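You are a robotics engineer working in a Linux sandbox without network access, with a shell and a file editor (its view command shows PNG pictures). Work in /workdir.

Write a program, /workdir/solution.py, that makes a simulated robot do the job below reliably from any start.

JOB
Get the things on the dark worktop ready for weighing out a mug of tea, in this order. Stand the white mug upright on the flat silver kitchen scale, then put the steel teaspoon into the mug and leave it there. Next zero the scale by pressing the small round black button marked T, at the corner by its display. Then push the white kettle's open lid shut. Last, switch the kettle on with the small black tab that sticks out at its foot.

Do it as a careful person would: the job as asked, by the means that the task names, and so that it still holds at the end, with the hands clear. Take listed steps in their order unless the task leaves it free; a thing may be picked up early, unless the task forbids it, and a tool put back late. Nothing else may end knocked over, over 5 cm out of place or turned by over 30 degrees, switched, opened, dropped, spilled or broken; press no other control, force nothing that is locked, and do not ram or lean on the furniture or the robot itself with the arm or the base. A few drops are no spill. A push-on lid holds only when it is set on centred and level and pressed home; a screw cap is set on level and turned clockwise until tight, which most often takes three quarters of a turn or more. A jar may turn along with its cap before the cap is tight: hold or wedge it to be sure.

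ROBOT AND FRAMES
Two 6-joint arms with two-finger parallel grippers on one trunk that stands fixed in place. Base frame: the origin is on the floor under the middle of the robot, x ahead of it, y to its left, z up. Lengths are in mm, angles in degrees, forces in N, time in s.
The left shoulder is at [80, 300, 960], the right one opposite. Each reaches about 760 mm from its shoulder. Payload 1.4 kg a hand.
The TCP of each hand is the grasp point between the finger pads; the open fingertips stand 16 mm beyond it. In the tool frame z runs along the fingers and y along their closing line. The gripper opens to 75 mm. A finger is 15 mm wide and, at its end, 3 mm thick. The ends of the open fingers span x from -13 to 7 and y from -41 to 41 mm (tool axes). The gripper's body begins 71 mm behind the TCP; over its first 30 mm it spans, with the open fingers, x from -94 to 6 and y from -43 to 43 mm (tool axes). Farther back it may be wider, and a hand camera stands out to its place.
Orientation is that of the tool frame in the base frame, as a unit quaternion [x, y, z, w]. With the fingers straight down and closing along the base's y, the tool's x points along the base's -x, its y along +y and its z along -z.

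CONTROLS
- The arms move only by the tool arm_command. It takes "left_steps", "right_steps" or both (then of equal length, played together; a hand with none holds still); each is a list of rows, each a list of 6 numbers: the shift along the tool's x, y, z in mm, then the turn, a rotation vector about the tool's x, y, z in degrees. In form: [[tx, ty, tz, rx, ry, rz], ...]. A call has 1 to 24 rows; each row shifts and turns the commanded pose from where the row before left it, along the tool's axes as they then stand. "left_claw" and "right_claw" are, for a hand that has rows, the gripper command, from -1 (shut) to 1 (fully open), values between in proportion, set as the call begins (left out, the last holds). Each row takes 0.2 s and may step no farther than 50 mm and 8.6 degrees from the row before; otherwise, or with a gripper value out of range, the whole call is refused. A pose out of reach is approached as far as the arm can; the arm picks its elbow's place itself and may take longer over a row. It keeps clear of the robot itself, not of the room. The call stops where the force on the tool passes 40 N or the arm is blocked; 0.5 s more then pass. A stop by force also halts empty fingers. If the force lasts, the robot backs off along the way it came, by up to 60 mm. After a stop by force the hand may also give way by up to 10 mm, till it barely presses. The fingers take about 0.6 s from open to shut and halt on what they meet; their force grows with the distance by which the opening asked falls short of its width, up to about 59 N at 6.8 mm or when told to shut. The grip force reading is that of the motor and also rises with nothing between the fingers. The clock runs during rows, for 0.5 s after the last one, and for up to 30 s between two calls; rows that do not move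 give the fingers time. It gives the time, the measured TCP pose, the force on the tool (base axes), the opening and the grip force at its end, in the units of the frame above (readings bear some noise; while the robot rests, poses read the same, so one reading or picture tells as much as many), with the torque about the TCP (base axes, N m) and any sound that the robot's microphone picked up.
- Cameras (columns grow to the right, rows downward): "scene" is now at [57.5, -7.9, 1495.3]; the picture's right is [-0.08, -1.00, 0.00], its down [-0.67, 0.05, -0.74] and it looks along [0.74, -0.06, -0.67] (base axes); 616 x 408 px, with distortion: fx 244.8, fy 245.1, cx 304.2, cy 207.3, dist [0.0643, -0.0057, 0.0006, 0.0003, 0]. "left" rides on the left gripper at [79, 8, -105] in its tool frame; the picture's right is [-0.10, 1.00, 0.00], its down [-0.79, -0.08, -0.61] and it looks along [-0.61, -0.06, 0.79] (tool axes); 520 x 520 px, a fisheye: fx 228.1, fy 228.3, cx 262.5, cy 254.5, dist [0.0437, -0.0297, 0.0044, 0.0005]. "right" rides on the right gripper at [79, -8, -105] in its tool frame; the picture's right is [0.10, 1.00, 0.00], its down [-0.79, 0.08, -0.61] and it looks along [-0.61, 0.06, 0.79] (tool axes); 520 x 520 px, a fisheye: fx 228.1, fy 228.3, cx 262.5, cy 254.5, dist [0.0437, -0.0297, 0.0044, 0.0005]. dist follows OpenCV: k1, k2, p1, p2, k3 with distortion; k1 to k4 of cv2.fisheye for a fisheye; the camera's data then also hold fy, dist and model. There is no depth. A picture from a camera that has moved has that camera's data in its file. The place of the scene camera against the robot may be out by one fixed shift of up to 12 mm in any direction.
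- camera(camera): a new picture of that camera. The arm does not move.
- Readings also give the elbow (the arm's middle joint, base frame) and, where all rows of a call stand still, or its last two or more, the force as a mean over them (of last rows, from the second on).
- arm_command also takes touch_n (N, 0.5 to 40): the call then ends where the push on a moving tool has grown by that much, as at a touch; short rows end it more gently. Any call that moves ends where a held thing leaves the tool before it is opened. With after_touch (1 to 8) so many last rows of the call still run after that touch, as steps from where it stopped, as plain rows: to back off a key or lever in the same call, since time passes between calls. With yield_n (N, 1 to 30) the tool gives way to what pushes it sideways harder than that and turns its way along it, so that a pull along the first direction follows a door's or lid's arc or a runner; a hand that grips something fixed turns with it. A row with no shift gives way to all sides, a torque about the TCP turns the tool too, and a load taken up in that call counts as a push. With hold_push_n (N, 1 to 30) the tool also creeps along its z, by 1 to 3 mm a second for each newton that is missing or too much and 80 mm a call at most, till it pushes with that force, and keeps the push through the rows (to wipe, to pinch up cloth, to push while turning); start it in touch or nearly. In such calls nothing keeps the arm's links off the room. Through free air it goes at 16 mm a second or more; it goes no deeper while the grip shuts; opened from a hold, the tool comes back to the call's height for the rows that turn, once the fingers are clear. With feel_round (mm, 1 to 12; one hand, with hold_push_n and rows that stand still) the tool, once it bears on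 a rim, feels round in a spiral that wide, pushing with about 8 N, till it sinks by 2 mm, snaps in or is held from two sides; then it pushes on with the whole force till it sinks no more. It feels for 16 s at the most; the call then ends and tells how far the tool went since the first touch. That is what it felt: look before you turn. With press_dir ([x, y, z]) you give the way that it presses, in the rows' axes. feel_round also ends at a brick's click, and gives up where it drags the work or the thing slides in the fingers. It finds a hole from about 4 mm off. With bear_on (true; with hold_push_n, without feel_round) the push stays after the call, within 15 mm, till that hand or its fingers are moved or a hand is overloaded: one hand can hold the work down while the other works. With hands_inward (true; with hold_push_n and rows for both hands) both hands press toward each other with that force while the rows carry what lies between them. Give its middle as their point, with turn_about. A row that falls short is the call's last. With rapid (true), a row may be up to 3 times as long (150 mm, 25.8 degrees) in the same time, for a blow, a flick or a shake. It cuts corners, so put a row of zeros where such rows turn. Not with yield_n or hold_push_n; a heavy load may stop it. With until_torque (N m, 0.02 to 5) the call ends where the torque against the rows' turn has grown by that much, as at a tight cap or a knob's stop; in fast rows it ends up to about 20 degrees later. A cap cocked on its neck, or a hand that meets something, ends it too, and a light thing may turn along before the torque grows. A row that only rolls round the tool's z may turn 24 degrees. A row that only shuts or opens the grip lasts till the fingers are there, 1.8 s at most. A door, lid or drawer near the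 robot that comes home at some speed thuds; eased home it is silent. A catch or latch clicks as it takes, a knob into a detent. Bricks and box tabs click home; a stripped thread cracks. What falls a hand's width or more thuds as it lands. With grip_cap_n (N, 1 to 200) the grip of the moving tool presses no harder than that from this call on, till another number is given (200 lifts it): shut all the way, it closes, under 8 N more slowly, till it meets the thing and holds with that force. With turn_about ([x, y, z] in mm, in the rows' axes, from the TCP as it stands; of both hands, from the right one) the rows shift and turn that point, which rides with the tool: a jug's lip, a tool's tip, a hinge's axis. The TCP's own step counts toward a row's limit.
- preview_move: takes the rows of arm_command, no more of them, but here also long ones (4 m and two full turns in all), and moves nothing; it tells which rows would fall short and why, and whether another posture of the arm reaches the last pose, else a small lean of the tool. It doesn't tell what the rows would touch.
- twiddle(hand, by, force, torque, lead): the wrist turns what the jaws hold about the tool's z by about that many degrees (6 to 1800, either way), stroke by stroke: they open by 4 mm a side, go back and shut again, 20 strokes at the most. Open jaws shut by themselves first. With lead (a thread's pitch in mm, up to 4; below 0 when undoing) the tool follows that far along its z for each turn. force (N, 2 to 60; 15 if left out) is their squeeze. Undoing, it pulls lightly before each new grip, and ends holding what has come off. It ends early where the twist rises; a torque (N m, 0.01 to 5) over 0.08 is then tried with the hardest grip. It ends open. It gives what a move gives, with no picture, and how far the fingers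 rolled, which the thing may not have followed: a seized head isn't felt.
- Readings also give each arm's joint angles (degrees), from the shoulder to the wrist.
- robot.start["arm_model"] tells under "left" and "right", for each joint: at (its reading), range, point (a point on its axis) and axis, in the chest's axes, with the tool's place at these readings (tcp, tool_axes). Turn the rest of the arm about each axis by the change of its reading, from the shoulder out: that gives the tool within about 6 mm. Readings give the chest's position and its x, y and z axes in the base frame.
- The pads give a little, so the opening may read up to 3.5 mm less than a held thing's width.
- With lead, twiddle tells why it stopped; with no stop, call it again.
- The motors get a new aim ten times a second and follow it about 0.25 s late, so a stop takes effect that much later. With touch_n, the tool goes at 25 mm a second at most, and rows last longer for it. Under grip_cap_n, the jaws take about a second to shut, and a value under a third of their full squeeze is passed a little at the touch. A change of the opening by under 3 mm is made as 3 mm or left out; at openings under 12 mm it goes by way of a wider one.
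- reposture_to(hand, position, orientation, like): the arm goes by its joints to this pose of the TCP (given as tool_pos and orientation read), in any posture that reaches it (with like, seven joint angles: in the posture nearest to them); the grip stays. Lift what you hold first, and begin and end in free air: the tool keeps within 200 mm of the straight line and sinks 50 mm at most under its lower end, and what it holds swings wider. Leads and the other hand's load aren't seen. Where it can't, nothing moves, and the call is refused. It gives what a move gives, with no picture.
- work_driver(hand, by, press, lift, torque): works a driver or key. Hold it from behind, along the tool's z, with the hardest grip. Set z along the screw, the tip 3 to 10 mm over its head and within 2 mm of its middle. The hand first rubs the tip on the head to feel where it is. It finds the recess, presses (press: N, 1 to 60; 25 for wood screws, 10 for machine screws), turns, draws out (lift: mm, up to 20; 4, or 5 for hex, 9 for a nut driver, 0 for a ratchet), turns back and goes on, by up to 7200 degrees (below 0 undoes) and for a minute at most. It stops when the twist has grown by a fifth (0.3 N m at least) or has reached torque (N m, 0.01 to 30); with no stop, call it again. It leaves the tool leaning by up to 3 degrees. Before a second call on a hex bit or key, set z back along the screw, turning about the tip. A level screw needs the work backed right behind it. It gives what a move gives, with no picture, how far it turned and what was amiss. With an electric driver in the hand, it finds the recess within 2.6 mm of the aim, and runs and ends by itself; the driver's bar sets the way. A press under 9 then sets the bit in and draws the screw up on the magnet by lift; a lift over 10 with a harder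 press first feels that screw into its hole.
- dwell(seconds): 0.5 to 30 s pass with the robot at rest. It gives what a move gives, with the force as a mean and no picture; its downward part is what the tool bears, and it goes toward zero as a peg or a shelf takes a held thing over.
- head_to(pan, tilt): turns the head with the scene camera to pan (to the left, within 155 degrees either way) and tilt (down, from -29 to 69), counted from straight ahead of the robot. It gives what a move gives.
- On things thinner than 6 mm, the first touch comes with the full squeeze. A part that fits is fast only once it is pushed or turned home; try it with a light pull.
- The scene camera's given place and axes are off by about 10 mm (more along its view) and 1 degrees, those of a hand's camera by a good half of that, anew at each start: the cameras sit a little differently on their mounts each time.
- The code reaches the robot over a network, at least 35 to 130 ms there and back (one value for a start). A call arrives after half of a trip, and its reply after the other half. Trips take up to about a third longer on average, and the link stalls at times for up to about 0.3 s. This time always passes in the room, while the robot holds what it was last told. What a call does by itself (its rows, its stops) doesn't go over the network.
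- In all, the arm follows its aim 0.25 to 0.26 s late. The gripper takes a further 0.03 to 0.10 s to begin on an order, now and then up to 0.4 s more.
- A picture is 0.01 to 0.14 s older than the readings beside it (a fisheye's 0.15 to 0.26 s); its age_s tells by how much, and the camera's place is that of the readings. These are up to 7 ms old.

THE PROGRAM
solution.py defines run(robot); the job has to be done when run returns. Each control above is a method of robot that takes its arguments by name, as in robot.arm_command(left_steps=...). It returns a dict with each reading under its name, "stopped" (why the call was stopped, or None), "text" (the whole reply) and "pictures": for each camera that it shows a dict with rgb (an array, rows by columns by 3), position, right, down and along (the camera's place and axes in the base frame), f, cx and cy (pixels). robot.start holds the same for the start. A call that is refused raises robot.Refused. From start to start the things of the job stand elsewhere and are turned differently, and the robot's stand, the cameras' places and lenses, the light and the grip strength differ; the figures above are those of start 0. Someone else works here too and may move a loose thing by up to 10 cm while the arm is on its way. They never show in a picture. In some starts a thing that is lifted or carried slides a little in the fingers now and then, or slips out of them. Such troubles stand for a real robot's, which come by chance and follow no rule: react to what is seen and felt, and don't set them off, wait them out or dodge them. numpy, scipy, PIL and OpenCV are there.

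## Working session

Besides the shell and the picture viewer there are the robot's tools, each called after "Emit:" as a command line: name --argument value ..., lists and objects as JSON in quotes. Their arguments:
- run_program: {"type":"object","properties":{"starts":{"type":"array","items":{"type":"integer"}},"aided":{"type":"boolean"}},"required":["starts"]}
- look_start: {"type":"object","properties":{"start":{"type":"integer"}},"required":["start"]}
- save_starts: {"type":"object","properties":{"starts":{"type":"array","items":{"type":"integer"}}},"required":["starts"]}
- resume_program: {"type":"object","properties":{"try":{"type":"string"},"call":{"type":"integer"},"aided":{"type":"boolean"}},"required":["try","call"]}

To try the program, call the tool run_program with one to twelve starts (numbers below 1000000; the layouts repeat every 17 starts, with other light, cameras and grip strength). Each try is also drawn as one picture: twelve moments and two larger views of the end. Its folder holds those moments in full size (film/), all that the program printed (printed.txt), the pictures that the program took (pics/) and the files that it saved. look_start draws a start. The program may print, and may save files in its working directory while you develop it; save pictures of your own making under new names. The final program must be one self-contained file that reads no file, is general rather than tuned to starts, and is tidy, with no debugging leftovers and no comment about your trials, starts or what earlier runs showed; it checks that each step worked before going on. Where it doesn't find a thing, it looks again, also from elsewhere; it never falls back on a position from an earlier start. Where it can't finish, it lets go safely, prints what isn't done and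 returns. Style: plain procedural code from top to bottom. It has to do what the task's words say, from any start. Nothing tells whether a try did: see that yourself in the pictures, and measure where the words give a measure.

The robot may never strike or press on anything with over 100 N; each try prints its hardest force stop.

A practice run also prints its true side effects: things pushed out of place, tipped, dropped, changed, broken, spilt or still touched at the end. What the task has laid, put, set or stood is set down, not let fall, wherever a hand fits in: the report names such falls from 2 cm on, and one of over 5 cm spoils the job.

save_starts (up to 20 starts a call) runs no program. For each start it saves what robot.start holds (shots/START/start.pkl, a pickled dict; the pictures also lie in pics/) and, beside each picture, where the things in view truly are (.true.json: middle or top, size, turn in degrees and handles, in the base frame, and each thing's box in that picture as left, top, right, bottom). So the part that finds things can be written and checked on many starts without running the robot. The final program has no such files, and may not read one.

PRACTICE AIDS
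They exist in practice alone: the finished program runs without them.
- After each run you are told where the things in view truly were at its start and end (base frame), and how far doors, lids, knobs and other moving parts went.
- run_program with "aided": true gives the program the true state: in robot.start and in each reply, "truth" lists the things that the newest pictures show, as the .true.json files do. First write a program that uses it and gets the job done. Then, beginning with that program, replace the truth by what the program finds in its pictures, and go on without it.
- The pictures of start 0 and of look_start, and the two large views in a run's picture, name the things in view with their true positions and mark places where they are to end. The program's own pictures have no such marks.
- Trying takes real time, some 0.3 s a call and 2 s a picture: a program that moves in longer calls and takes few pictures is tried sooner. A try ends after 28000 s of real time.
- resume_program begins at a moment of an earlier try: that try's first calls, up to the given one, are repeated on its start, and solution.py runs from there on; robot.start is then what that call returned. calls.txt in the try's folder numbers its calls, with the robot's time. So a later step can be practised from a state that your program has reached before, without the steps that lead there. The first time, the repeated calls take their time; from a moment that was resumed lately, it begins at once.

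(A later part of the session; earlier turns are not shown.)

```bash
cd /workdir; ls; ls dev; wc -l dev/*.py; cat dev/base.py dev/cam.py dev/mount0.py
```

```text
dev
dump.py
pics
runs
shots
solution.py
start0
v
base.py
cam.py
e1.py
e2.py
e3.py
e4.py
e5.py
find.py
map.py
mont.py
mount0.py
spoon.py
t1.py
t10.py
t2.py
t3.py
t4.py
t5.py
t6.py
t7.py
t8.py
t9.py
   67 dev/base.py
   27 dev/cam.py
   40 dev/e1.py
   31 dev/e2.py
   51 dev/e3.py
   16 dev/e4.py
   23 dev/e5.py
  126 dev/find.py
  147 dev/map.py
   14 dev/mont.py
    8 dev/mount0.py
   62 dev/spoon.py
   13 dev/t1.py
   54 dev/t10.py
   39 dev/t2.py
   20 dev/t3.py
   22 dev/t4.py
    9 dev/t5.py
    8 dev/t6.py
   15 dev/t7.py
   16 dev/t8.py
   15 dev/t9.py
  823 total
import numpy as np, cv2, pickle
from scipy.spatial.transform import Rotation as Rot

SIDE = {"left": 1.0, "right": -1.0}
UP = np.array([0.0, 0.0, 1.0])

def unit(v):
    v = np.asarray(v, float)
    return v / np.linalg.norm(v)

def heading(deg):
    return np.array([np.cos(np.radians(deg)), np.sin(np.radians(deg)), 0.0])

def turn(axis, deg):
    return Rot.from_rotvec(unit(axis) * np.radians(deg)).as_matrix()

def tool_axes(yaw, tilt, roll=0.0):
    h = heading(yaw); t = np.radians(tilt)
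    z = h * np.sin(t) - UP * np.cos(t)
    x = -h * np.cos(t) - UP * np.sin(t)
    return np.column_stack([x, np.cross(z, x), z]) @ turn([0, 0, 1], roll)

def azimuth(hand, p):
    return np.degrees(np.arctan2(p[1] - 300 * SIDE[hand], p[0] - 60))

def ik(hand, p, R):
    x, z = R[:, 0], R[:, 2]
    w = p - 166.3 * z - 44.1 * x - np.array([60, 300 * SIDE[hand], 960])
    out = unit([w[0], w[1], 0]); n = np.cross(UP, out)
    pitch = np.arctan2(z @ out, z[2]) % (2 * np.pi)
    u = out * np.sin(pitch) + UP * np.cos(pitch)
    j5 = np.degrees(np.arcsin(np.clip(z @ n, -1, 1)))
    a5 = np.cross(n, u)
    j6 = np.degrees(np.arctan2(np.cross(a5, x) @ z, a5 @ x))
    k = w - 74 * u
    r, h = k @ out - 20, k[2]
    d = np.hypot(r, h)
    c = np.clip((d * d - 264 ** 2 - 252.2 ** 2) / (2 * 264 * 252.2), -1, 1)
    e = np.arccos(c)
    j2 = np.arctan2(r, h) - np.arctan2(252.2 * np.sin(e), 264 + 252.2 * np.cos(e))
    j3 = np.degrees(e) + 13.76
    j4 = np.degrees(pitch - j2) - j3
    return np.array([np.degrees(np.arctan2(out[1], out[0])), np.degrees(j2), j3, j4, j5, j6]), d

def pose(reply, hand):
    return np.array(reply[hand + "_tool_pos"], float), Rot.from_quat(reply[hand + "_orientation"]).as_matrix()

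def rows_between(p0, R0, p1, R1, step=30.0, ang=6.0):
    rv = Rot.from_matrix(R0.T @ R1).as_rotvec()
    n = int(max(1, np.ceil(np.linalg.norm(p1 - p0) / step), np.ceil(np.degrees(np.linalg.norm(rv)) / ang)))
    rows = []
    for i in range(n):
        R = R0 @ Rot.from_rotvec(rv * i / n).as_matrix()
        rows.append([*map(float, R.T @ (p1 - p0) / n), *map(float, np.degrees(rv) / n)])
    return rows

def fk(hand, joints):
    j = np.radians(joints)
    out = np.array([np.cos(j[0]), np.sin(j[0]), 0.0]); n = np.array([-out[1], out[0], 0.0])
    def lean(a):
        return out * np.sin(a) + UP * np.cos(a)
    u, a5 = lean(j[1] + j[2] + j[3]), lean(j[1] + j[2] + j[3] + np.pi / 2)
    z = u * np.cos(j[4]) + n * np.sin(j[4])
    b = n * np.cos(j[4]) - u * np.sin(j[4])
    x, y = a5 * np.cos(j[5]) + b * np.sin(j[5]), b * np.cos(j[5]) - a5 * np.sin(j[5])
    wrist = np.array([60, 300 * SIDE[hand], 960]) + 20 * out + 264 * lean(j[1]) + 252.2 * lean(j[1] + j[2] - np.radians(13.76)) + 74 * u
    return wrist + 166.3 * z + 44.1 * x, np.column_stack([x, y, z])
def cam_pose(pic):
    axes = np.column_stack([pic["right"], pic["down"], pic["along"]])
    return np.array(pic["position"], float), Rot.from_matrix(axes).as_matrix()

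def project(view, points, place=None):
    t, R = place or view["place"]
    c = (np.asarray(points, float) - t) @ R
    r = np.hypot(c[..., 0], c[..., 1]) + 1e-9
    k = view["dist"]
    if view["model"] == "fisheye":
        a = np.arctan2(r, c[..., 2]); q = a * a
        a = np.where(a < 1.3, a * (1 + q * (k[0] + q * (k[1] + q * (k[2] + q * k[3])))), a)
        x, y = c[..., 0] * a / r, c[..., 1] * a / r
    else:
        z = np.maximum(c[..., 2], r / 2)
        x, y = c[..., 0] / z, c[..., 1] / z
        q = x * x + y * y
        g = 1 + q * (k[0] + q * (k[1] + q * k[4]))
        x, y = x * g + 2 * k[2] * x * y + k[3] * (q + 2 * x * x), y * g + k[2] * (q + 2 * y * y) + 2 * k[3] * x * y
    return np.stack([view["f"] * x + view["cx"], view["fy"] * y + view["cy"]], -1)

def rays(view, pixels):
    K = np.array([[view["f"], 0, view["cx"]], [0, view["fy"], view["cy"]], [0, 0, 1]])
    undo = cv2.fisheye.undistortPoints if view["model"] == "fisheye" else cv2.undistortPoints
    xy = undo(np.asarray(pixels, float).reshape(-1, 1, 2), K, np.asarray(view["dist"], float)).reshape(-1, 2)
    d = np.column_stack([xy, np.ones(len(xy))])
    return d / np.linalg.norm(d, axis=1, keepdims=True)
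MOUNT0={}
for h in SIDE:
    ms=[]
    for s in range(17):
        d=pickle.load(open(f'shots/{s}/start.pkl','rb'))
        ms.append(compose(inverse(pose(d,h)),cam_pose(d['pictures'][h])))
    MOUNT0[h]=(np.mean([m[0] for m in ms],0),Rot.from_matrix([m[1] for m in ms]).mean().as_matrix())
    MSTD=np.std([m[0] for m in ms],0)
```

```bash
cd /workdir; cat dev/map.py; cat dev/find.py
```

```text
from scipy.optimize import least_squares
from scipy.spatial.distance import cdist

TIP = np.array([7.0, 0.0, 16.0])

def compose(a, b):
    return a[0] + a[1] @ b[0], a[1] @ b[1]

def inverse(a):
    return -a[1].T @ a[0], a[1].T

def nudge(a, q):
    return a[0] + q[:3], Rot.from_rotvec(np.radians(q[3:])).as_matrix() @ a[1]

def gap(a, b):
    return np.r_[b[0] - a[0], np.degrees(Rot.from_matrix(b[1] @ a[1].T).as_rotvec())]

def blur(image, sigma):
    return cv2.GaussianBlur(image, (0, 0), sigma)

def new_view(pic, hand=None, tool=None):
    view = dict(pic, hand=hand, place=cam_pose(pic))
    view["rgb"] = pic["rgb"].astype(np.float32)
    view["grey"] = view["rgb"].mean(2)
    h, w = view["grey"].shape
    view["free"] = np.ones((h, w), np.uint8)
    if hand:
        view["tool"], view["joints"] = tool, ik(hand, *tool)[0]
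        view["mount"] = compose(inverse(tool), view["place"])
        v, u = np.mgrid[:h, :w]
        view["free"][np.hypot(u - w / 2, v - h / 2) > 0.485 * w] = 0
        for sign in (1, -1):
            wedge = np.array([[12, 30, 24], [12, 48, 22], [12, 76, -62], [12, 76, -90], [12, 55, -140], [12, 0, -140],
                              [12, 0, -50], [-40, 26, -50]]) * [1, sign, 1]
            cv2.fillPoly(view["free"], [np.int32(project(view, wedge, view["mount"]))], 0)
    return view

def fingertip_pixels(views):
    """The two open fingertips: the dark wedges that stay put while the background changes."""
    bright = blur(np.max([v["grey"] for v in views], 0), 0.7)
    found = []
    for sign in (1, -1):
        u, v = np.int32(project(views[0], TIP + [0, 39 * sign, 0], views[0]["mount"]))
        patch = cv2.resize(bright[v - 30:v + 50, u - 30:u + 30], None, fx=4, fy=4, interpolation=cv2.INTER_CUBIC)
        finger = np.percentile(patch[240:], 15)
        level = finger + 0.5 * (np.percentile(patch[:120], 30) - finger)
        for _ in range(3):
            labels = cv2.connectedComponents((patch < level).astype(np.uint8))[1]
            own = labels == np.bincount(labels[-1][labels[-1] > 0]).argmax()
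            rows, cols = np.nonzero(own)
            r, c = rows.min(), cols[rows <= rows.min() + 5].mean()
            level = (finger + np.median(patch[max(r - 12, 0):max(r - 5, 1), max(int(c) - 8, 0):int(c) + 8])) / 2
        found.append([u - 30 + (c - 1.5) / 4, v - 30 + (r - 2) / 4])
    return np.array(found)

def camera_mount(views):
    seen = fingertip_pixels(views)
    t, R = views[0]["mount"]
    tips = TIP + np.array([[0, 39, 0], [0, -39, 0]])
    shift = least_squares(lambda s: np.r_[(project(views[0], tips, (t + s, R)) - seen).ravel(), s / 10], np.zeros(3)).x
    return t + shift, R

def grid(lo, hi, step, z):
    x, y = np.meshgrid(np.arange(lo[0], hi[0], step), np.arange(lo[1], hi[1], step), indexing="ij")
    return np.dstack([x, y, np.full_like(x, z, dtype=float)])

def sample(view, image, points):
    px = project(view, points).astype(np.float32)
    return cv2.remap(image, px, None, cv2.INTER_LINEAR), cv2.remap(view["free"], px, None, cv2.INTER_NEAREST) > 0

def find_features(view, top):
    t = view["place"][0]
    step = 1.5 if view["hand"] else 2.0
    pts = grid((330, t[1] - 450), (880, t[1] + 450), step, top) if view["hand"] else grid((330, -700), (900, 500), step, top)
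    img, ok = sample(view, np.log(view["grey"] + 5), pts)
    ok &= np.linalg.norm(pts - t, axis=2) < 3.3 * (t[2] - top)
    img = np.clip(128 + 130 * (img - blur(img, 25 / step)), 0, 255).astype(np.uint8)
    sift = cv2.SIFT_create(2500, contrastThreshold=0.02)
    keys = {k.pt: k for k in sift.detect(img, cv2.erode(ok.astype(np.uint8), np.ones((9, 9))))}
    keys = [cv2.KeyPoint(*k.pt, k.size, 0, k.response, k.octave) for k in keys.values() if 3 < k.size * step < 25]
    keys, desc = sift.compute(img, keys)
    xy = pts[0, 0, :2] + step * (np.array([k.pt for k in keys]).reshape(-1, 2)[:, ::-1] - 0.25)
    c = (np.column_stack([xy, np.full(len(xy), top)]) - t) @ view["place"][1]
    view["rays"], view["desc"] = c / np.linalg.norm(c, axis=1, keepdims=True), desc

def on_plane(place, dirs, z):
    d = dirs @ place[1].T
    return place[0] + d * ((z - place[0][2]) / np.minimum(d[:, 2:], -0.02))

def match(a, b, top):
    if min(len(a["rays"]), len(b["rays"])) < 20:
        return None
    pa, pb = (on_plane(v["place"], v["rays"], top)[:, :2] for v in (a, b))
    near = (cdist(pa, pb) < 150).astype(np.uint8)
    pairs = cv2.BFMatcher().knnMatch(a["desc"], b["desc"], 2, mask=near, compactResult=True)
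    ij = np.array([(m[0].queryIdx, m[0].trainIdx) for m in pairs if len(m) == 2 and m[0].distance < 0.8 * m[1].distance])
    if len(ij) < 20:
        return None
    H, good = cv2.findHomography(pa[ij[:, 0]], pb[ij[:, 1]], cv2.RANSAC, 2.5)
    if H is None or good.sum() < 16:
        return None
    ij = ij[good.ravel() > 0]
    ij = ij[::1 + len(ij) // 200]
    return a["rays"][ij[:, 0]], b["rays"][ij[:, 1]]

def mismatch(pa, pb, da, db, top):
    """How far, in pixels or so, two rays miss meeting on the worktop."""
    a, b = on_plane(pa, da, top), on_plane(pb, db, top)
    ra, rb = (np.linalg.norm(p - c[0], axis=1, keepdims=True) for p, c in ((a, pa), (b, pb)))
    miss = a - b
    far = np.where(ra > rb, (a - pa[0]) / ra, (b - pb[0]) / rb)
    return ((miss - far * (miss * far).sum(1, keepdims=True)) * 400 / np.hypot(ra, rb)).ravel()

def adjust(views, top, mounts):
    links = []
    for i, a in enumerate(views):
        find_features(a, top)
        links += [(i, j, m) for j in range(i) for m in [match(a, views[j], top)] if m]
    def errors(x):
        places = [nudge(v["place"], q) for v, q in zip(views, x[13:].reshape(-1, 6))]
        bias = dict(zip(SIDE, x[1:13].reshape(2, 6)))
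        out = [mismatch(places[i], places[j], *m, top + x[0]) for i, j, m in links]
        out = [e / (1 + e * e) ** 0.25 for e in out] + [x[1:13] / [1, 1.5, 1.5, 4, 3, 3, 1, 1.5, 1.5, 4, 3, 3]]
        for v, place in zip(views, places):
            if v["hand"]:
                tool = compose(place, inverse(mounts[v["hand"]]))
                out.append(gap(fk(v["hand"], v["joints"] + bias[v["hand"]]), tool) / [2, 2, 2, .5, .5, .5])
            else:
                out.append(gap(cam_pose(v), place) / [10, 10, 10, 1, 1, 1])
        return np.concatenate(out)
    x = least_squares(errors, np.zeros(13 + 6 * len(views)), max_nfev=15, ftol=1e-4).x
    for v, q in zip(views, x[13:].reshape(-1, 6)):
        v["place"] = nudge(v["place"], q)
    return top + x[0], dict(zip(SIDE, x[1:13].reshape(2, 6))), links

def locate(view, keys, top):
    find_features(view, top)
    keys = sorted(keys, key=lambda k: np.linalg.norm(k["place"][0] - view["place"][0]))[:4]
    links = [(k, m) for k in keys for m in [match(view, k, top)] if m]
    count = sum(len(m[0]) for k, m in links)
    if count < 40:
        return 0
    def errors(q):
        place = nudge(view["place"], q)
        return np.concatenate([mismatch(place, k["place"], *m, top) for k, m in links] + [q / [10, 10, 10, 3, 3, 3]])
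    view["place"] = nudge(view["place"], least_squares(errors, np.zeros(6), loss="soft_l1").x)
    return count
from scipy.optimize import minimize

MUG_RADIUS, MUG_HEIGHT = 39.0, 95.0
MUG_SHAPE = ((37.0, 5.0), (39.5, 95.5))
KETTLE_SHAPE = ((78.5, 32.0), (70.0, 125.0))
SCALE_SIZE, SCALE_HEIGHT = np.array([170.0, 220.0]), 18.0
PAN, BUTTON, DISPLAY = np.array([0.0, 18.0, 0.0]), np.array([55.0, -86.0, 3.0]), np.array([-7.0, -86.0, 0.0])

def shade(view, points):
    """Log brightness at 3D points; NaN where the picture doesn't show them."""
    if "log" not in view:
        view["log"] = np.where(view["free"] > 0, blur(np.log(view["grey"] + 4), 0.6), np.nan).astype(np.float32)
    px = project(view, points).astype(np.float32)
    flat = px.reshape(-1, px.shape[-2], 2)
    return cv2.remap(view["log"], flat, None, cv2.INTER_LINEAR, borderValue=np.nan).reshape(px.shape[:-1])

def contrast(view, points, outward, reach):
    """How much brighter it is inside an outline than outside, from -1 to 1."""
    return np.nan_to_num(np.tanh((shade(view, points - reach * outward) - shade(view, points + reach * outward)) / 0.5))

def round_score(views, feet, shape, reach, rim):
    """Fit of a bright, upright, round body standing at each of the feet."""
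    (r0, z0), (r1, z1) = shape
    total = 0
    for view in views:
        to = view["place"][0] - feet
        far = np.hypot(to[:, 0], to[:, 1])[:, None]
        edge = np.arccos(np.clip(r0 / far, 0, 1))
        s, arc = np.linspace(0.05, 0.95, 8), np.linspace(-0.85, 0.85, 10)
        angle = np.arctan2(to[:, 1], to[:, 0])[:, None] + np.hstack([edge + 0 * s, -edge + 0 * s, edge * arc] + [np.pi + edge * arc] * rim)
        level = np.r_[s, s, 0 * arc, [1] * 10 * rim]
        rise = np.r_[0 * s, 0 * s, -np.cos(arc * 1.5), np.tile(np.cos(arc * 1.5), rim)]
        radial = np.dstack([np.cos(angle), np.sin(angle), 0 * angle])
        points = feet[:, None] + radial * (r0 + (r1 - r0) * level)[:, None] + UP * (z0 + (z1 - z0) * level)[:, None]
        outward = (radial + UP * rise[:, None]) / np.hypot(1, rise)[:, None]
        total = total + contrast(view, points, outward, np.maximum(reach, far / 230)[..., None]).mean(1)
    return total / len(views)

def find_round(views, feet, shape, rim):
    score = round_score(views, feet, shape, 5.0, rim)
    foot = feet[score.argmax()]
    for step, reach in ((2.0, 3.0), (0.5, 1.5)):
        near = foot + grid((-4 * step,) * 2, (4.5 * step,) * 2, step, 0).reshape(-1, 3)
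        foot = near[round_score(views, near, shape, reach, rim).argmax()]
    return foot, round_score(views, foot[None], shape, 4.0, rim)[0]

def plane_points(foot, yaws, profile):
    """A (radius, height) profile swung round a foot to each of the yaws."""
    a = np.radians(yaws)
    radial = np.column_stack([np.cos(a), np.sin(a), 0 * a])
    return foot + radial[:, None] * profile[:, :1] + UP * profile[:, 1:]

def clear_of(view, points, foot, radius):
    """Which points are seen beside an upright body, neither before nor behind it."""
    t = view["place"][0]
    ray, to = (points - t)[..., :2], (foot - t)[:2]
    return np.abs(ray[..., 0] * to[1] - ray[..., 1] * to[0]) > radius * np.linalg.norm(ray, axis=-1)

def mug_handle(views, foot):
    yaws = np.arange(0, 360, 4.0)
    arc = np.radians(np.linspace(-70, 70, 12))
    points = plane_points(foot, yaws, np.column_stack([42 + 30 * np.cos(arc), 54 + 29 * np.sin(arc)]))
    total = 0
    for view in views:
        side = np.cross(np.gradient(points, axis=1), points - view["place"][0])
        side /= np.linalg.norm(side, axis=2, keepdims=True)
        body = np.nanmedian(np.r_[shade(view, plane_points(foot, yaws, np.array([[25.0, 40.0]]))).ravel(), 0])
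        here = shade(view, points)
        around = np.fmin(shade(view, points + 11 * side), shade(view, points - 11 * side))
        score = np.tanh((here - around) / 0.4) - 1.5 * np.clip((body - here - 0.25) / 0.4, 0, 1)
        total = total + (np.nan_to_num(score) * clear_of(view, points, foot, MUG_RADIUS + 3)).mean(1)
    return yaws[np.argmax(total)], np.max(total) / len(views)

def kettle_handle(views, foot):
    yaws = np.arange(0, 360, 2.0)
    path = np.array([[85, 196], [100, 196], [115, 190]] + [[127, z] for z in range(175, 80, -15)] + [[115, 62], [100, 58]], float)
    points = plane_points(foot, yaws, path)
    total = 0
    for view in views:
        side = np.cross(np.gradient(points, axis=1), points - view["place"][0])
        side /= np.linalg.norm(side, axis=2, keepdims=True)
        around = (shade(view, points + 18 * side) + shade(view, points - 18 * side)) / 2
        total = total + np.nan_to_num(np.tanh((around - shade(view, points)) / 0.7)).mean(1)
    return yaws[np.argmax(total)], np.max(total) / len(views)

def scale_outline():
    s = np.linspace(-0.8, 0.8, 16)
    points = np.vstack([np.column_stack(q) for e in (-1, 1) for q in ((s, 0 * s + e, 0 * s), (0 * s + e, s, 0 * s))])
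    return points * np.r_[SCALE_SIZE / 2, 0], np.trunc(points)

def find_scale(views, top):
    z = top + SCALE_HEIGHT
    pts = grid((330, -600), (900, 560), 4.0, z)
    looks = np.array([shade(v, pts) for v in views])
    looks[[np.linalg.norm(pts - v["place"][0], axis=2) > 3 * (v["place"][0][2] - z) for v in views]] = np.nan
    looks -= np.nanmedian(looks, (1, 2), keepdims=True)
    seen = np.isfinite(looks).sum(0)
    mean = (np.nansum(looks, 0) / np.maximum(seen, 1)).astype(np.float32)
    rough = np.clip(np.sqrt(blur((mean - blur(mean, 1.5)) ** 2, 1)) / 0.08, 0, 1)
    plain = np.clip(mean / 0.4, -1, 1) - 2 * rough
    cells = grid((-170, -170), (171, 171), 4.0, 0)
    best = (-np.inf,)
    for yaw in range(0, 180, 5):
        out = (np.abs(cells @ turn(UP, yaw))[..., :2] - SCALE_SIZE / 2).max(2)
        inside, ring = (out < -5) & (out > -40), (out > 5) & (out < 25)
        score = cv2.filter2D(plain, -1, np.float32(inside / inside.sum() - ring / ring.sum()), anchor=(42, 42))
        best = max(best, (score.max(), yaw, score.argmax()))
    centre = pts.reshape(-1, 3)[best[2]]
    near = sorted(views, key=lambda v: np.linalg.norm(v["place"][0] - centre))[:3]
    points, outward = scale_outline()
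    def misfit(q, reach):
        R = turn(UP, q[2] / 2)
        return -sum(contrast(v, (np.r_[q[:2], z] + points @ R.T)[None], outward @ R.T, reach).mean() for v in near) / len(near)
    q = np.r_[centre[:2], 2 * best[1]]
    for reach in (6.0, 3.0, 1.5):
        q = minimize(misfit, q, (reach,), method="Nelder-Mead", options=dict(initial_simplex=q + reach * np.vstack([np.zeros(3), np.eye(3)]), xatol=0.1)).x
    centre = np.r_[q[:2], z]
    ends = [(*find_button(near, centre + turn(UP, yaw) @ BUTTON), yaw) for yaw in (q[2] / 2, q[2] / 2 + 180)]
    button, clarity, yaw = max(ends, key=lambda e: e[1])
    return dict(centre=centre, yaw=yaw, button=button, pan=centre + turn(UP, yaw) @ PAN), (best[0], -misfit(q, 3.0), clarity)

def find_button(views, guess, within=14):
    ring = np.array([heading(a) for a in range(0, 360, 15)])
    spots = guess + grid((-within, -within), (within + 0.1,) * 2, 0.7, 0).reshape(-1, 3)
    score = -sum(contrast(v, spots[:, None] + 10 * ring - [0, 0, 1], ring, 2.0).mean(1) for v in views) / len(views)
    return spots[score >= score.max() - 0.02].mean(0), score.max()
```

```bash
cd /workdir; cat dev/spoon.py dev/t10.py dev/e3.py dev/e5.py dev/mont.py dev/t4.py; ls runs runs/006_start25 runs/006_start25/pics
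```

```text
from scipy.signal import fftconvolve

SPOON_STEP = 1.25

def oddness(views, top, lo, hi):
    """Per view, how little each spot of the worktop looks as it does in the other views (0 to 1)."""
    pts = grid(lo, hi, SPOON_STEP, top)
    layers = []
    for view in views:
        img, ok = sample(view, np.log(view["rgb"] + 6), pts)
        to = pts - view["place"][0]
        far = np.linalg.norm(to, axis=2)
        coarse = far / view["f"] * np.sqrt(far / -to[..., 2])
        img = blur(img, 0.8) - blur(img, 8)
        layers.append((img, np.float32(ok * np.clip(2.0 / coarse, 0, 1) ** 4), coarse))
    out = []
    for i, (a, wa, ca) in enumerate(layers):
        total, weight = 0, 1e-6
        for j, (b, wb, cb) in enumerate(layers):
            if i != j:
                apart = blur(((a - b) ** 2).sum(2), 1.6) / (blur((a * a + b * b).sum(2), 2.5) + 0.03)
                total, weight = total + wb * np.exp(-apart / 0.3), weight + wb
        odd = np.float32(np.clip(-0.3 * np.log(total / weight + 1e-6), 0, 1))
        out.append((odd, np.float32(wa * np.minimum(weight, 1))))
    return pts, out

def spoon_map(views, top, lo, hi):
    pts, layers = oddness(views, top, lo, hi)
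    total, weight = 0, 0
    for view, (odd, w) in zip(views, layers):
        t = view["place"][0]
        behind = t + (pts + [0, 0, 7] - t) * (t[2] - top) / (t[2] - top - 7)
        at = np.float32((behind - pts[0, 0])[..., 1::-1] / SPOON_STEP)
        odd, w = (cv2.remap(m, at, None, cv2.INTER_LINEAR) for m in (odd, w))
        total, weight = total + odd * w, weight + w
    return pts, (total + 0.02) / (weight + 0.02)

def spoon_width(s):
    """Half the spoon's width at s mm from its middle toward the bowl."""
    return np.interp(s, [-71, -68, -55, -20, 15, 24, 30, 38, 47, 58, 66, 70], [0, 5, 5.5, 3.5, 2.5, 3, 9, 13, 14.5, 12, 7, 0], 0, 0)

def find_spoon(views, top, lo, hi):
    pts, odd = spoon_map(views, top, lo, hi)
    odd = cv2.resize(odd, None, fx=0.5, fy=0.5, interpolation=cv2.INTER_AREA)
    cells = grid((-90, -90), (91, 91), 2 * SPOON_STEP, 0)
    scores = []
    yaws = np.arange(0, 360, 3)
    for yaw in yaws:
        s, t, _ = np.moveaxis(cells @ turn(UP, yaw), 2, 0)
        half = spoon_width(s)
        parts = []
        for part in ((s > -69) & (s < -25), (s >= -25) & (s < 24), (s >= 24) & (s < 69)):
            inside = part * np.clip((half + 1.5 - np.abs(t)) / 2.5, 0, 1)
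            beside = part * (np.abs(t) > half + 5) * (np.abs(t) < half + 15)
            mean = [cv2.filter2D(odd, -1, np.float32(m / m.sum())) for m in (inside, beside * (t > 0), beside * (t < 0))]
            parts.append(mean[0] - np.maximum(mean[1], mean[2]))
        ends = (np.abs(t) < 8) * (np.abs(s) > 76) * (np.abs(s) < 88)
        beyond = cv2.filter2D(odd, -1, np.float32(ends / ends.sum()))
        scores.append((np.mean(parts, 0) + np.min(parts, 0)) / 2 - 0.15 * beyond)
    scores = np.array(scores)
    k, i, j = np.unravel_index(scores.argmax(), scores.shape)
    return pts[0, 0] + SPOON_STEP * np.array([2 * i + 0.5, 2 * j + 0.5, 0]), yaws[k], scores.max(), scores, odd
for f in ('base','cam','map','find','spoon'): exec(open(f'dev/{f}.py').read())
np.set_printoptions(precision=1,suppress=True,linewidth=200)
def grain(view):
    if "grain" not in view:
        img = blur(np.log(view["grey"] + 4), 0.7)
        g = cv2.Sobel(img, cv2.CV_32F, 1, 0) + 1j * cv2.Sobel(img, cv2.CV_32F, 0, 1)
        g = g * g / (np.abs(g) ** 2 + 0.3)
        g = np.float32(np.dstack([g.real, g.imag]))
        view["grain"] = (blur(g, 0.5) - blur(g, 9)) * view["free"][..., None]
    return view["grain"]
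def edge(view, pts, tan):
    a, b = project(view, pts), project(view, pts + tan)
    d = (b - a) @ [1, 1j]; d = -d * d / np.abs(d) ** 2
    g = cv2.remap(grain(view), np.float32(a), None, cv2.INTER_LINEAR)
    return g[..., 0] * d.real + g[..., 1] * d.imag
KS=np.array([-68,-55,-40,-20,0,15,24,30,38,47,58,66.])
def outline(W,H):
    s=np.r_[np.linspace(-67,21,30),np.linspace(25,67,18)]
    P=[np.column_stack([s,e*np.interp(s,KS,W),np.interp(s,KS,H)]) for e in (1,-1)]
    T=[np.gradient(p,axis=0) for p in P]; T=np.vstack(T)
    return np.vstack(P),T/np.linalg.norm(T,axis=1,keepdims=True)
W=np.array([5,5.5,4.5,3.5,3,2.5,3,9,13,14.5,12,7.]); H=np.array([3,4,6,8,10,10,8,7,7,7,7,7.])
data=[]
for run in ('004_start18','004_start21','004_start25','004_start29','004_start33'):
    V,top,T,M=pickle.load(open(f'runs/{run}/ba.pkl','rb')); c=np.array(T['teaspoon']['centre']); c[2]=top
    off={'004_start18':[-6,12],'004_start21':[2,-3],'004_start25':[0,2],'004_start29':[26,-55],'004_start33':[-3,-19]}[run]
    c[:2]+=off
    K=[v for v in V if v['tag'] in('spoon','spoonlow','back')+(() if run=='004_start29' else ('survey',)) and v['hand'] and np.linalg.norm(v['place'][0]-c)<330]
    data.append([K,c,T['teaspoon']['yaw'],top])
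def score(K,C,Y,O):
    R=Rot.from_rotvec(np.outer(np.radians(Y),UP)).as_matrix()
    pts=C[:,None]+np.einsum('nij,pj->npi',R,O[0]); tan=np.einsum('nij,pj->npi',R,O[1])
    return np.mean([edge(v,pts,tan).mean(1) for v in K],0)
def refine(d,O,r,st,ay,ast):
    g=np.array(np.meshgrid(np.arange(-r,r+.01,st),np.arange(-r,r+.01,st),np.arange(-ay,ay+.01,ast))).reshape(3,-1).T
    C=d[1]+g*[1,1,0]; Y=d[2]+g[:,2]; s=score(d[0],C,Y,O); k=s.argmax(); d[1],d[2]=C[k],Y[k]; return s[k],s.std()
for it in range(4):
    O=outline(W,H)
    print([np.round(refine(d,O,*((9,1,4,1) if it==0 else (2,.5,1,.5))),2).tolist() for d in data])
    f=lambda x:-sum(score(d[0],d[1][None],[d[2]],outline(x[:12],x[12:]))[0] for d in data)+0.0005*(np.diff(x[12:],2)**2).sum()
    x=np.r_[W,H]
    for rep in range(2):
      for i in range(24):
        c=[x+np.eye(24)[i]*e for e in (-3,-2,-1,-.5,0,.5,1,2,3)]; x=min(c,key=f)
    W,H=x[:12],x[12:]; print(W,H)
ims=[]
for d in data:
    for v in sorted(d[0],key=lambda v:np.linalg.norm(v['place'][0]-d[1]))[:2]:
        px=project(v,d[1]+outline(W,H)[0]@turn(UP,d[2]).T); c=px.mean(0).astype(int); r=int(np.abs(px-c).max()+8); k=300/(2*r)
        M=np.array([[k,0,-(c[0]-r)*k],[0,k,-(c[1]-r)*k]])
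        im=cv2.warpAffine(np.clip(v['rgb']/np.percentile(v['rgb'],98),0,1)**.7*255,M,(300,300),flags=cv2.INTER_CUBIC).clip(0,255).astype(np.uint8)[...,::-1].copy()
        for p in px@M[:,:2].T+M[:,2]: cv2.circle(im,tuple(np.int32(p+.5)),1,(0,0,255),-1)
        ims.append(im)
cv2.imwrite('v/a.png',np.vstack([np.hstack(ims[0::2]),np.hstack(ims[1::2])]))
def run(robot):
    S = {"r": robot.start}; shots = []
    T = {t["name"]: t for t in robot.start["truth"]}
    def go(hand, p, R, **kw):
        p = np.array(p, float)
        rows = rows_between(*pose(S["r"], hand), p, R) + [[0] * 6] * 2
        for i in range(0, len(rows), 24):
            S["r"] = r = robot.arm_command(**{hand + "_steps": rows[i:i + 24]}, **kw)
        if r["stopped"] or "reach" in r["text"]: print(hand, p, r["stopped"])
    def ok(h, p, R):
        j, d = ik(h, np.array(p, float), R)
        return d < 503 and abs(j[3]) < 84 and abs(j[5]) < 114
    def at(h, p, tilt, tag, yaw=None, roll=0):
        for t in range(tilt, 80, 4):
            R = tool_axes(azimuth(h, p) if yaw is None else yaw, t, roll)
            if ok(h, p, R):
                go(h, p, R); snap(h, tag); return
    def snap(cam, tag):
        r = robot.camera(camera=cam)
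        shots.append(dict(cam=cam, tag=tag, pic=r["pictures"][cam], reply={k: v for k, v in r.items() if k != "pictures"}))
    def park(h):
        go(h, [300, 480 * SIDE[h], 1060], tool_axes(25 * SIDE[h], 30))
    for h in SIDE:
        p, R = pose(S["r"], h)
        go(h, p + [-30, 0, 90], R)
        park(h)
    S["r"] = robot.head_to(pan=-10, tilt=45)
    snap("scene", "survey")
    for h, ys in (("left", (330, 180, 30)), ("right", (-430, -260, -90))):
        for y in ys:
            at(h, [470, y, 1085], 28, "survey")
        if h == "left":
            b = np.array(T["kitchen scale tare button"]["centre"])
            at(h, b + [-10, -30, 130], 25, "scale"); at(h, b + [0, 0, 60], 25, "scale"); at(h, b + [0, 0, 70], 25, "scale", roll=60)
            at(h, b + [-30, -60, 110], 25, "scale", roll=-100)
            at(h, b + [-30, -30, 130], 25, "scale")
        else:
            s = np.array(T["teaspoon"]["centre"]); m = np.array(T["mug"]["centre"]); k = np.array(T["kettle switch"]["centre"])
            u = heading(azimuth(h, s)); n = np.cross(UP, u)
            for o in (-50, 0, 50):
                q = s + n * o + u * 10; q[0] = min(q[0], k[0] - 60); q[2] = 1055
                at(h, q, 15, "spoon")
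            if np.linalg.norm((s - m)[:2]) > 170:
                q = s + [0, 0, 0]; q[0] = min(q[0], k[0] - 60); q[2] = 975
                at(h, q, 15, "spoonlow"); q[2] = 1060; at(h, q, 15, "spoon")
            at(h, m + [0, 20, 115], 40, "mug")
            at(h, k + [-70, 0, 125], 30, "switch")
            at(h, k + [-40, 0, 230], 75, "lid")
            at(h, [450, -300, 1100], 40, "back")
        park(h)
    pickle.dump(dict(shots=shots, truth=T), open("survey.pkl", "wb"))
def run(robot):
    S = {"r": robot.start}; shots = []
    def go(hand, p, R, **kw):
        p = np.array(p, float)
        rows = rows_between(*pose(S["r"], hand), p, R, 20, 4) + [[0] * 6] * 2
        for i in range(0, len(rows), 24):
            S["r"] = r = robot.arm_command(**{hand + "_steps": rows[i:i + 24]}, **kw)
        if r["stopped"] or "reach" in r["text"]: print(hand, p, r["stopped"], ik(hand, p, R))
    def snap(cam):
        S["r"] = robot.dwell(seconds=0.6)
        shots.append(dict(cam=cam, pic=robot.camera(camera=cam)["pictures"][cam], left=pose(S["r"], "left"), right=pose(S["r"], "right")))
    for h in SIDE:
        p, R = pose(S["r"], h)
        go(h, p + [-30, 0, 90], R)
    go("left", [500, 60, 1120], tool_axes(-15, 75), left_claw=-0.85)
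    go("right", [400, -200, 1130], tool_axes(40, 60))
    go("right", [410, -90, 1150], tool_axes(62, 55))
    snap("right")
    go("left", [480, 40, 1120], tool_axes(-15, 75, 90), left_claw=-0.85)
    snap("right")
    go("left", [480, 40, 1120], tool_axes(-15, 75, -60), left_claw=0)
    snap("right")
    pickle.dump(shots, open("series.pkl", "wb"))
import sys,cv2,numpy as np
def load(f,gain=None):
    im=cv2.imread(f)
    if 'left' in f or 'right' in f: im=im[::-1,::-1]
    g=np.percentile(im,99)
    return (np.clip(im/g,0,1)**0.8*255).astype(np.uint8)
if __name__=='__main__':
    out=sys.argv[1]; cols=int(sys.argv[2]); sc=float(sys.argv[3])
    ims=[cv2.resize(load(f),None,fx=sc,fy=sc,interpolation=cv2.INTER_CUBIC if sc>1 else cv2.INTER_AREA) for f in sys.argv[4:]]
    h=max(i.shape[0] for i in ims); w=max(i.shape[1] for i in ims)
    ims=[np.pad(i,((0,h-i.shape[0]),(0,w-i.shape[1]),(0,0))) for i in ims]
    for i,f in zip(ims,sys.argv[4:]): cv2.putText(i,f.split('/')[-1][:-4],(2,14),0,0.5,(0,255,255),1)
    while len(ims)%cols: ims.append(ims[0]*0)
    cv2.imwrite(out,np.vstack([np.hstack(ims[i:i+cols]) for i in range(0,len(ims),cols)]))
for f in ('base','cam','map','mount0'): exec(open(f'dev/{f}.py').read())
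import sys,time
np.set_printoptions(precision=1,suppress=True,linewidth=200)
print(MOUNT0['left'][0],MOUNT0['right'][0],MSTD)
for run in sys.argv[1:]:
    D=pickle.load(open(f'runs/{run}/survey.pkl','rb'))
    V=[dict(new_view(s['pic'],None if s['cam']=='scene' else s['cam'],None if s['cam']=='scene' else compose(cam_pose(s['pic']),inverse(MOUNT0[s['cam']]))),tag=s['tag']) for s in D['shots']]
    K=[v for v in V if v['tag']=='survey']
    t0=time.time()
    M={h:camera_mount([v for v in K if v['hand']==h]) for h in SIDE}
    M2={h:camera_mount([v for v in V if v['hand']==h]) for h in SIDE}
    print(run,'mount',[M[h][0]-[79,8*SIDE[h],-105] for h in SIDE],[M2[h][0]-[79,8*SIDE[h],-105] for h in SIDE])
    top,bias,L=adjust(K,900.,M2)
    top,bias,L=adjust(K,top,M2)
    print(' top %.1f'%top,bias,len(L),'%.1fs'%(time.time()-t0), gap(cam_pose(K[0]),K[0]['place']))
    for v in V[1:]:
        h=v['hand']; model=fk(h,v['joints']+bias[h]); n=-1
        if v['tag']!='survey':
            v['place']=compose(model,M2[h]); n=locate(v,K,top)
        tool=compose(v['place'],inverse(M2[h]))
        if len(sys.argv)<4: print('  ',h,v['tag'],n,gap(model,tool),gap(v['tool'],tool),v['joints'])
    pickle.dump((V,top,D['truth'],M2),open(f'runs/{run}/ba.pkl','wb'))
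runs:
002_start0
003_start0
003_start9
004_start18
004_start21
004_start25
004_start29
004_start33
005_start18
006_start25

runs/006_start25:
calls.txt
film
film.png
pics
printed.txt
series.pkl
solution.py

runs/006_start25/pics:
000_left.json
000_left.png
000_right.json
000_right.png
000_scene.json
000_scene.png
010_right.json
010_right.png
015_right.json
015_right.png
020_right.json
020_right.png
```

```bash
cd /workdir; python3 dev/mont.py v/a.png 3 1.2 runs/006_start25/pics/010_right.png runs/006_start25/pics/015_right.png runs/006_start25/pics/020_right.png; cat runs/006_start25/printed.txt; cat dump.py; python3 dump.py 0 2>/dev/null | head -40
```

```text
import pickle,json,sys,numpy as np
for s in map(int,sys.argv[1:]):
    d=pickle.load(open(f'shots/{s}/start.pkl','rb'))
    t=json.load(open(f'shots/{s}/pics/000_scene.true.json'))['things']
    p=d['pictures']['scene']
    print('==',s,'head',d['head pan, tilt'],'L',d['left_tool_pos'],'R',d['right_tool_pos'],'chest',d['chest position'],'f',p['f'],p['rgb'].shape,p['position'],d['pictures']['left']['f'],d['pictures']['left']['rgb'].shape)
    for x in t:
        print('   ',{k:v for k,v in x.items() if k not in('box','moves','tilt')})
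== 0 head [-4.4, 41.9] L [396.7, 301.5, 892.3] R [288.2, -571.7, 893.3] chest [0.1, 0.1, 960.1] f 244.8 (408, 616, 3) [  57.5   -7.9 1495.3] 228.1 (520, 520, 3)
    {'name': 'mug', 'centre': [614.0, -355.0, 957.0], 'size': [116.0, 78.0, 95.0], 'yaw': 142.0, 'foot_top_z': [910.0, 1005.0], 'handles': [[572.0, -322.0, 965.0]]}
    {'name': 'kitchen scale pan', 'top': [637.0, 192.0, 928.0], 'size': [146.0, 140.0], 'yaw': 180.0}
    {'name': 'teaspoon', 'centre': [599.0, -126.0, 917.0], 'size': [140.0, 29.0, 14.0], 'yaw': -134.0, 'foot_top_z': [910.0, 924.0], 'handles': [[613.0, -112.0, 917.0]]}
    {'name': 'tea mug', 'top': [628.0, -366.0, 917.0], 'size': [51.0, 51.0], 'yaw': 142.0}
    {'name': 'kitchen scale tare button', 'centre': [582.0, 296.0, 929.0], 'handles': [[582.0, 296.0, 931.0]], 'axis': [0.0, 0.0, -1.0], 'now': -0.0, 'shut_open': [0.0, 2.0]}
    {'name': 'kettle lid', 'centre': [763.0, -155.0, 1182.0], 'handles': [[762.0, -176.0, 1202.0]], 'axis': [1.0, 0.0, 0.0], 'pivot': [762.0, -164.0, 1125.0], 'now': 82.0, 'shut_open': [0.0, 82.0]}
    {'name': 'kettle switch', 'centre': [665.0, -157.0, 948.0], 'handles': [[661.0, -160.0, 952.0]], 'axis': [0.5, -0.87, 0.0], 'pivot': [699.0, -138.0, 948.0], 'now': 0.0, 'shut_open': [0.0, 14.0]}
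    {'name': 'kitchen scale', 'centre': [637.0, 210.0, 919.0], 'size': [170.0, 220.0, 18.0], 'yaw': 180.0, 'foot_top_z': [910.0, 928.0]}
```

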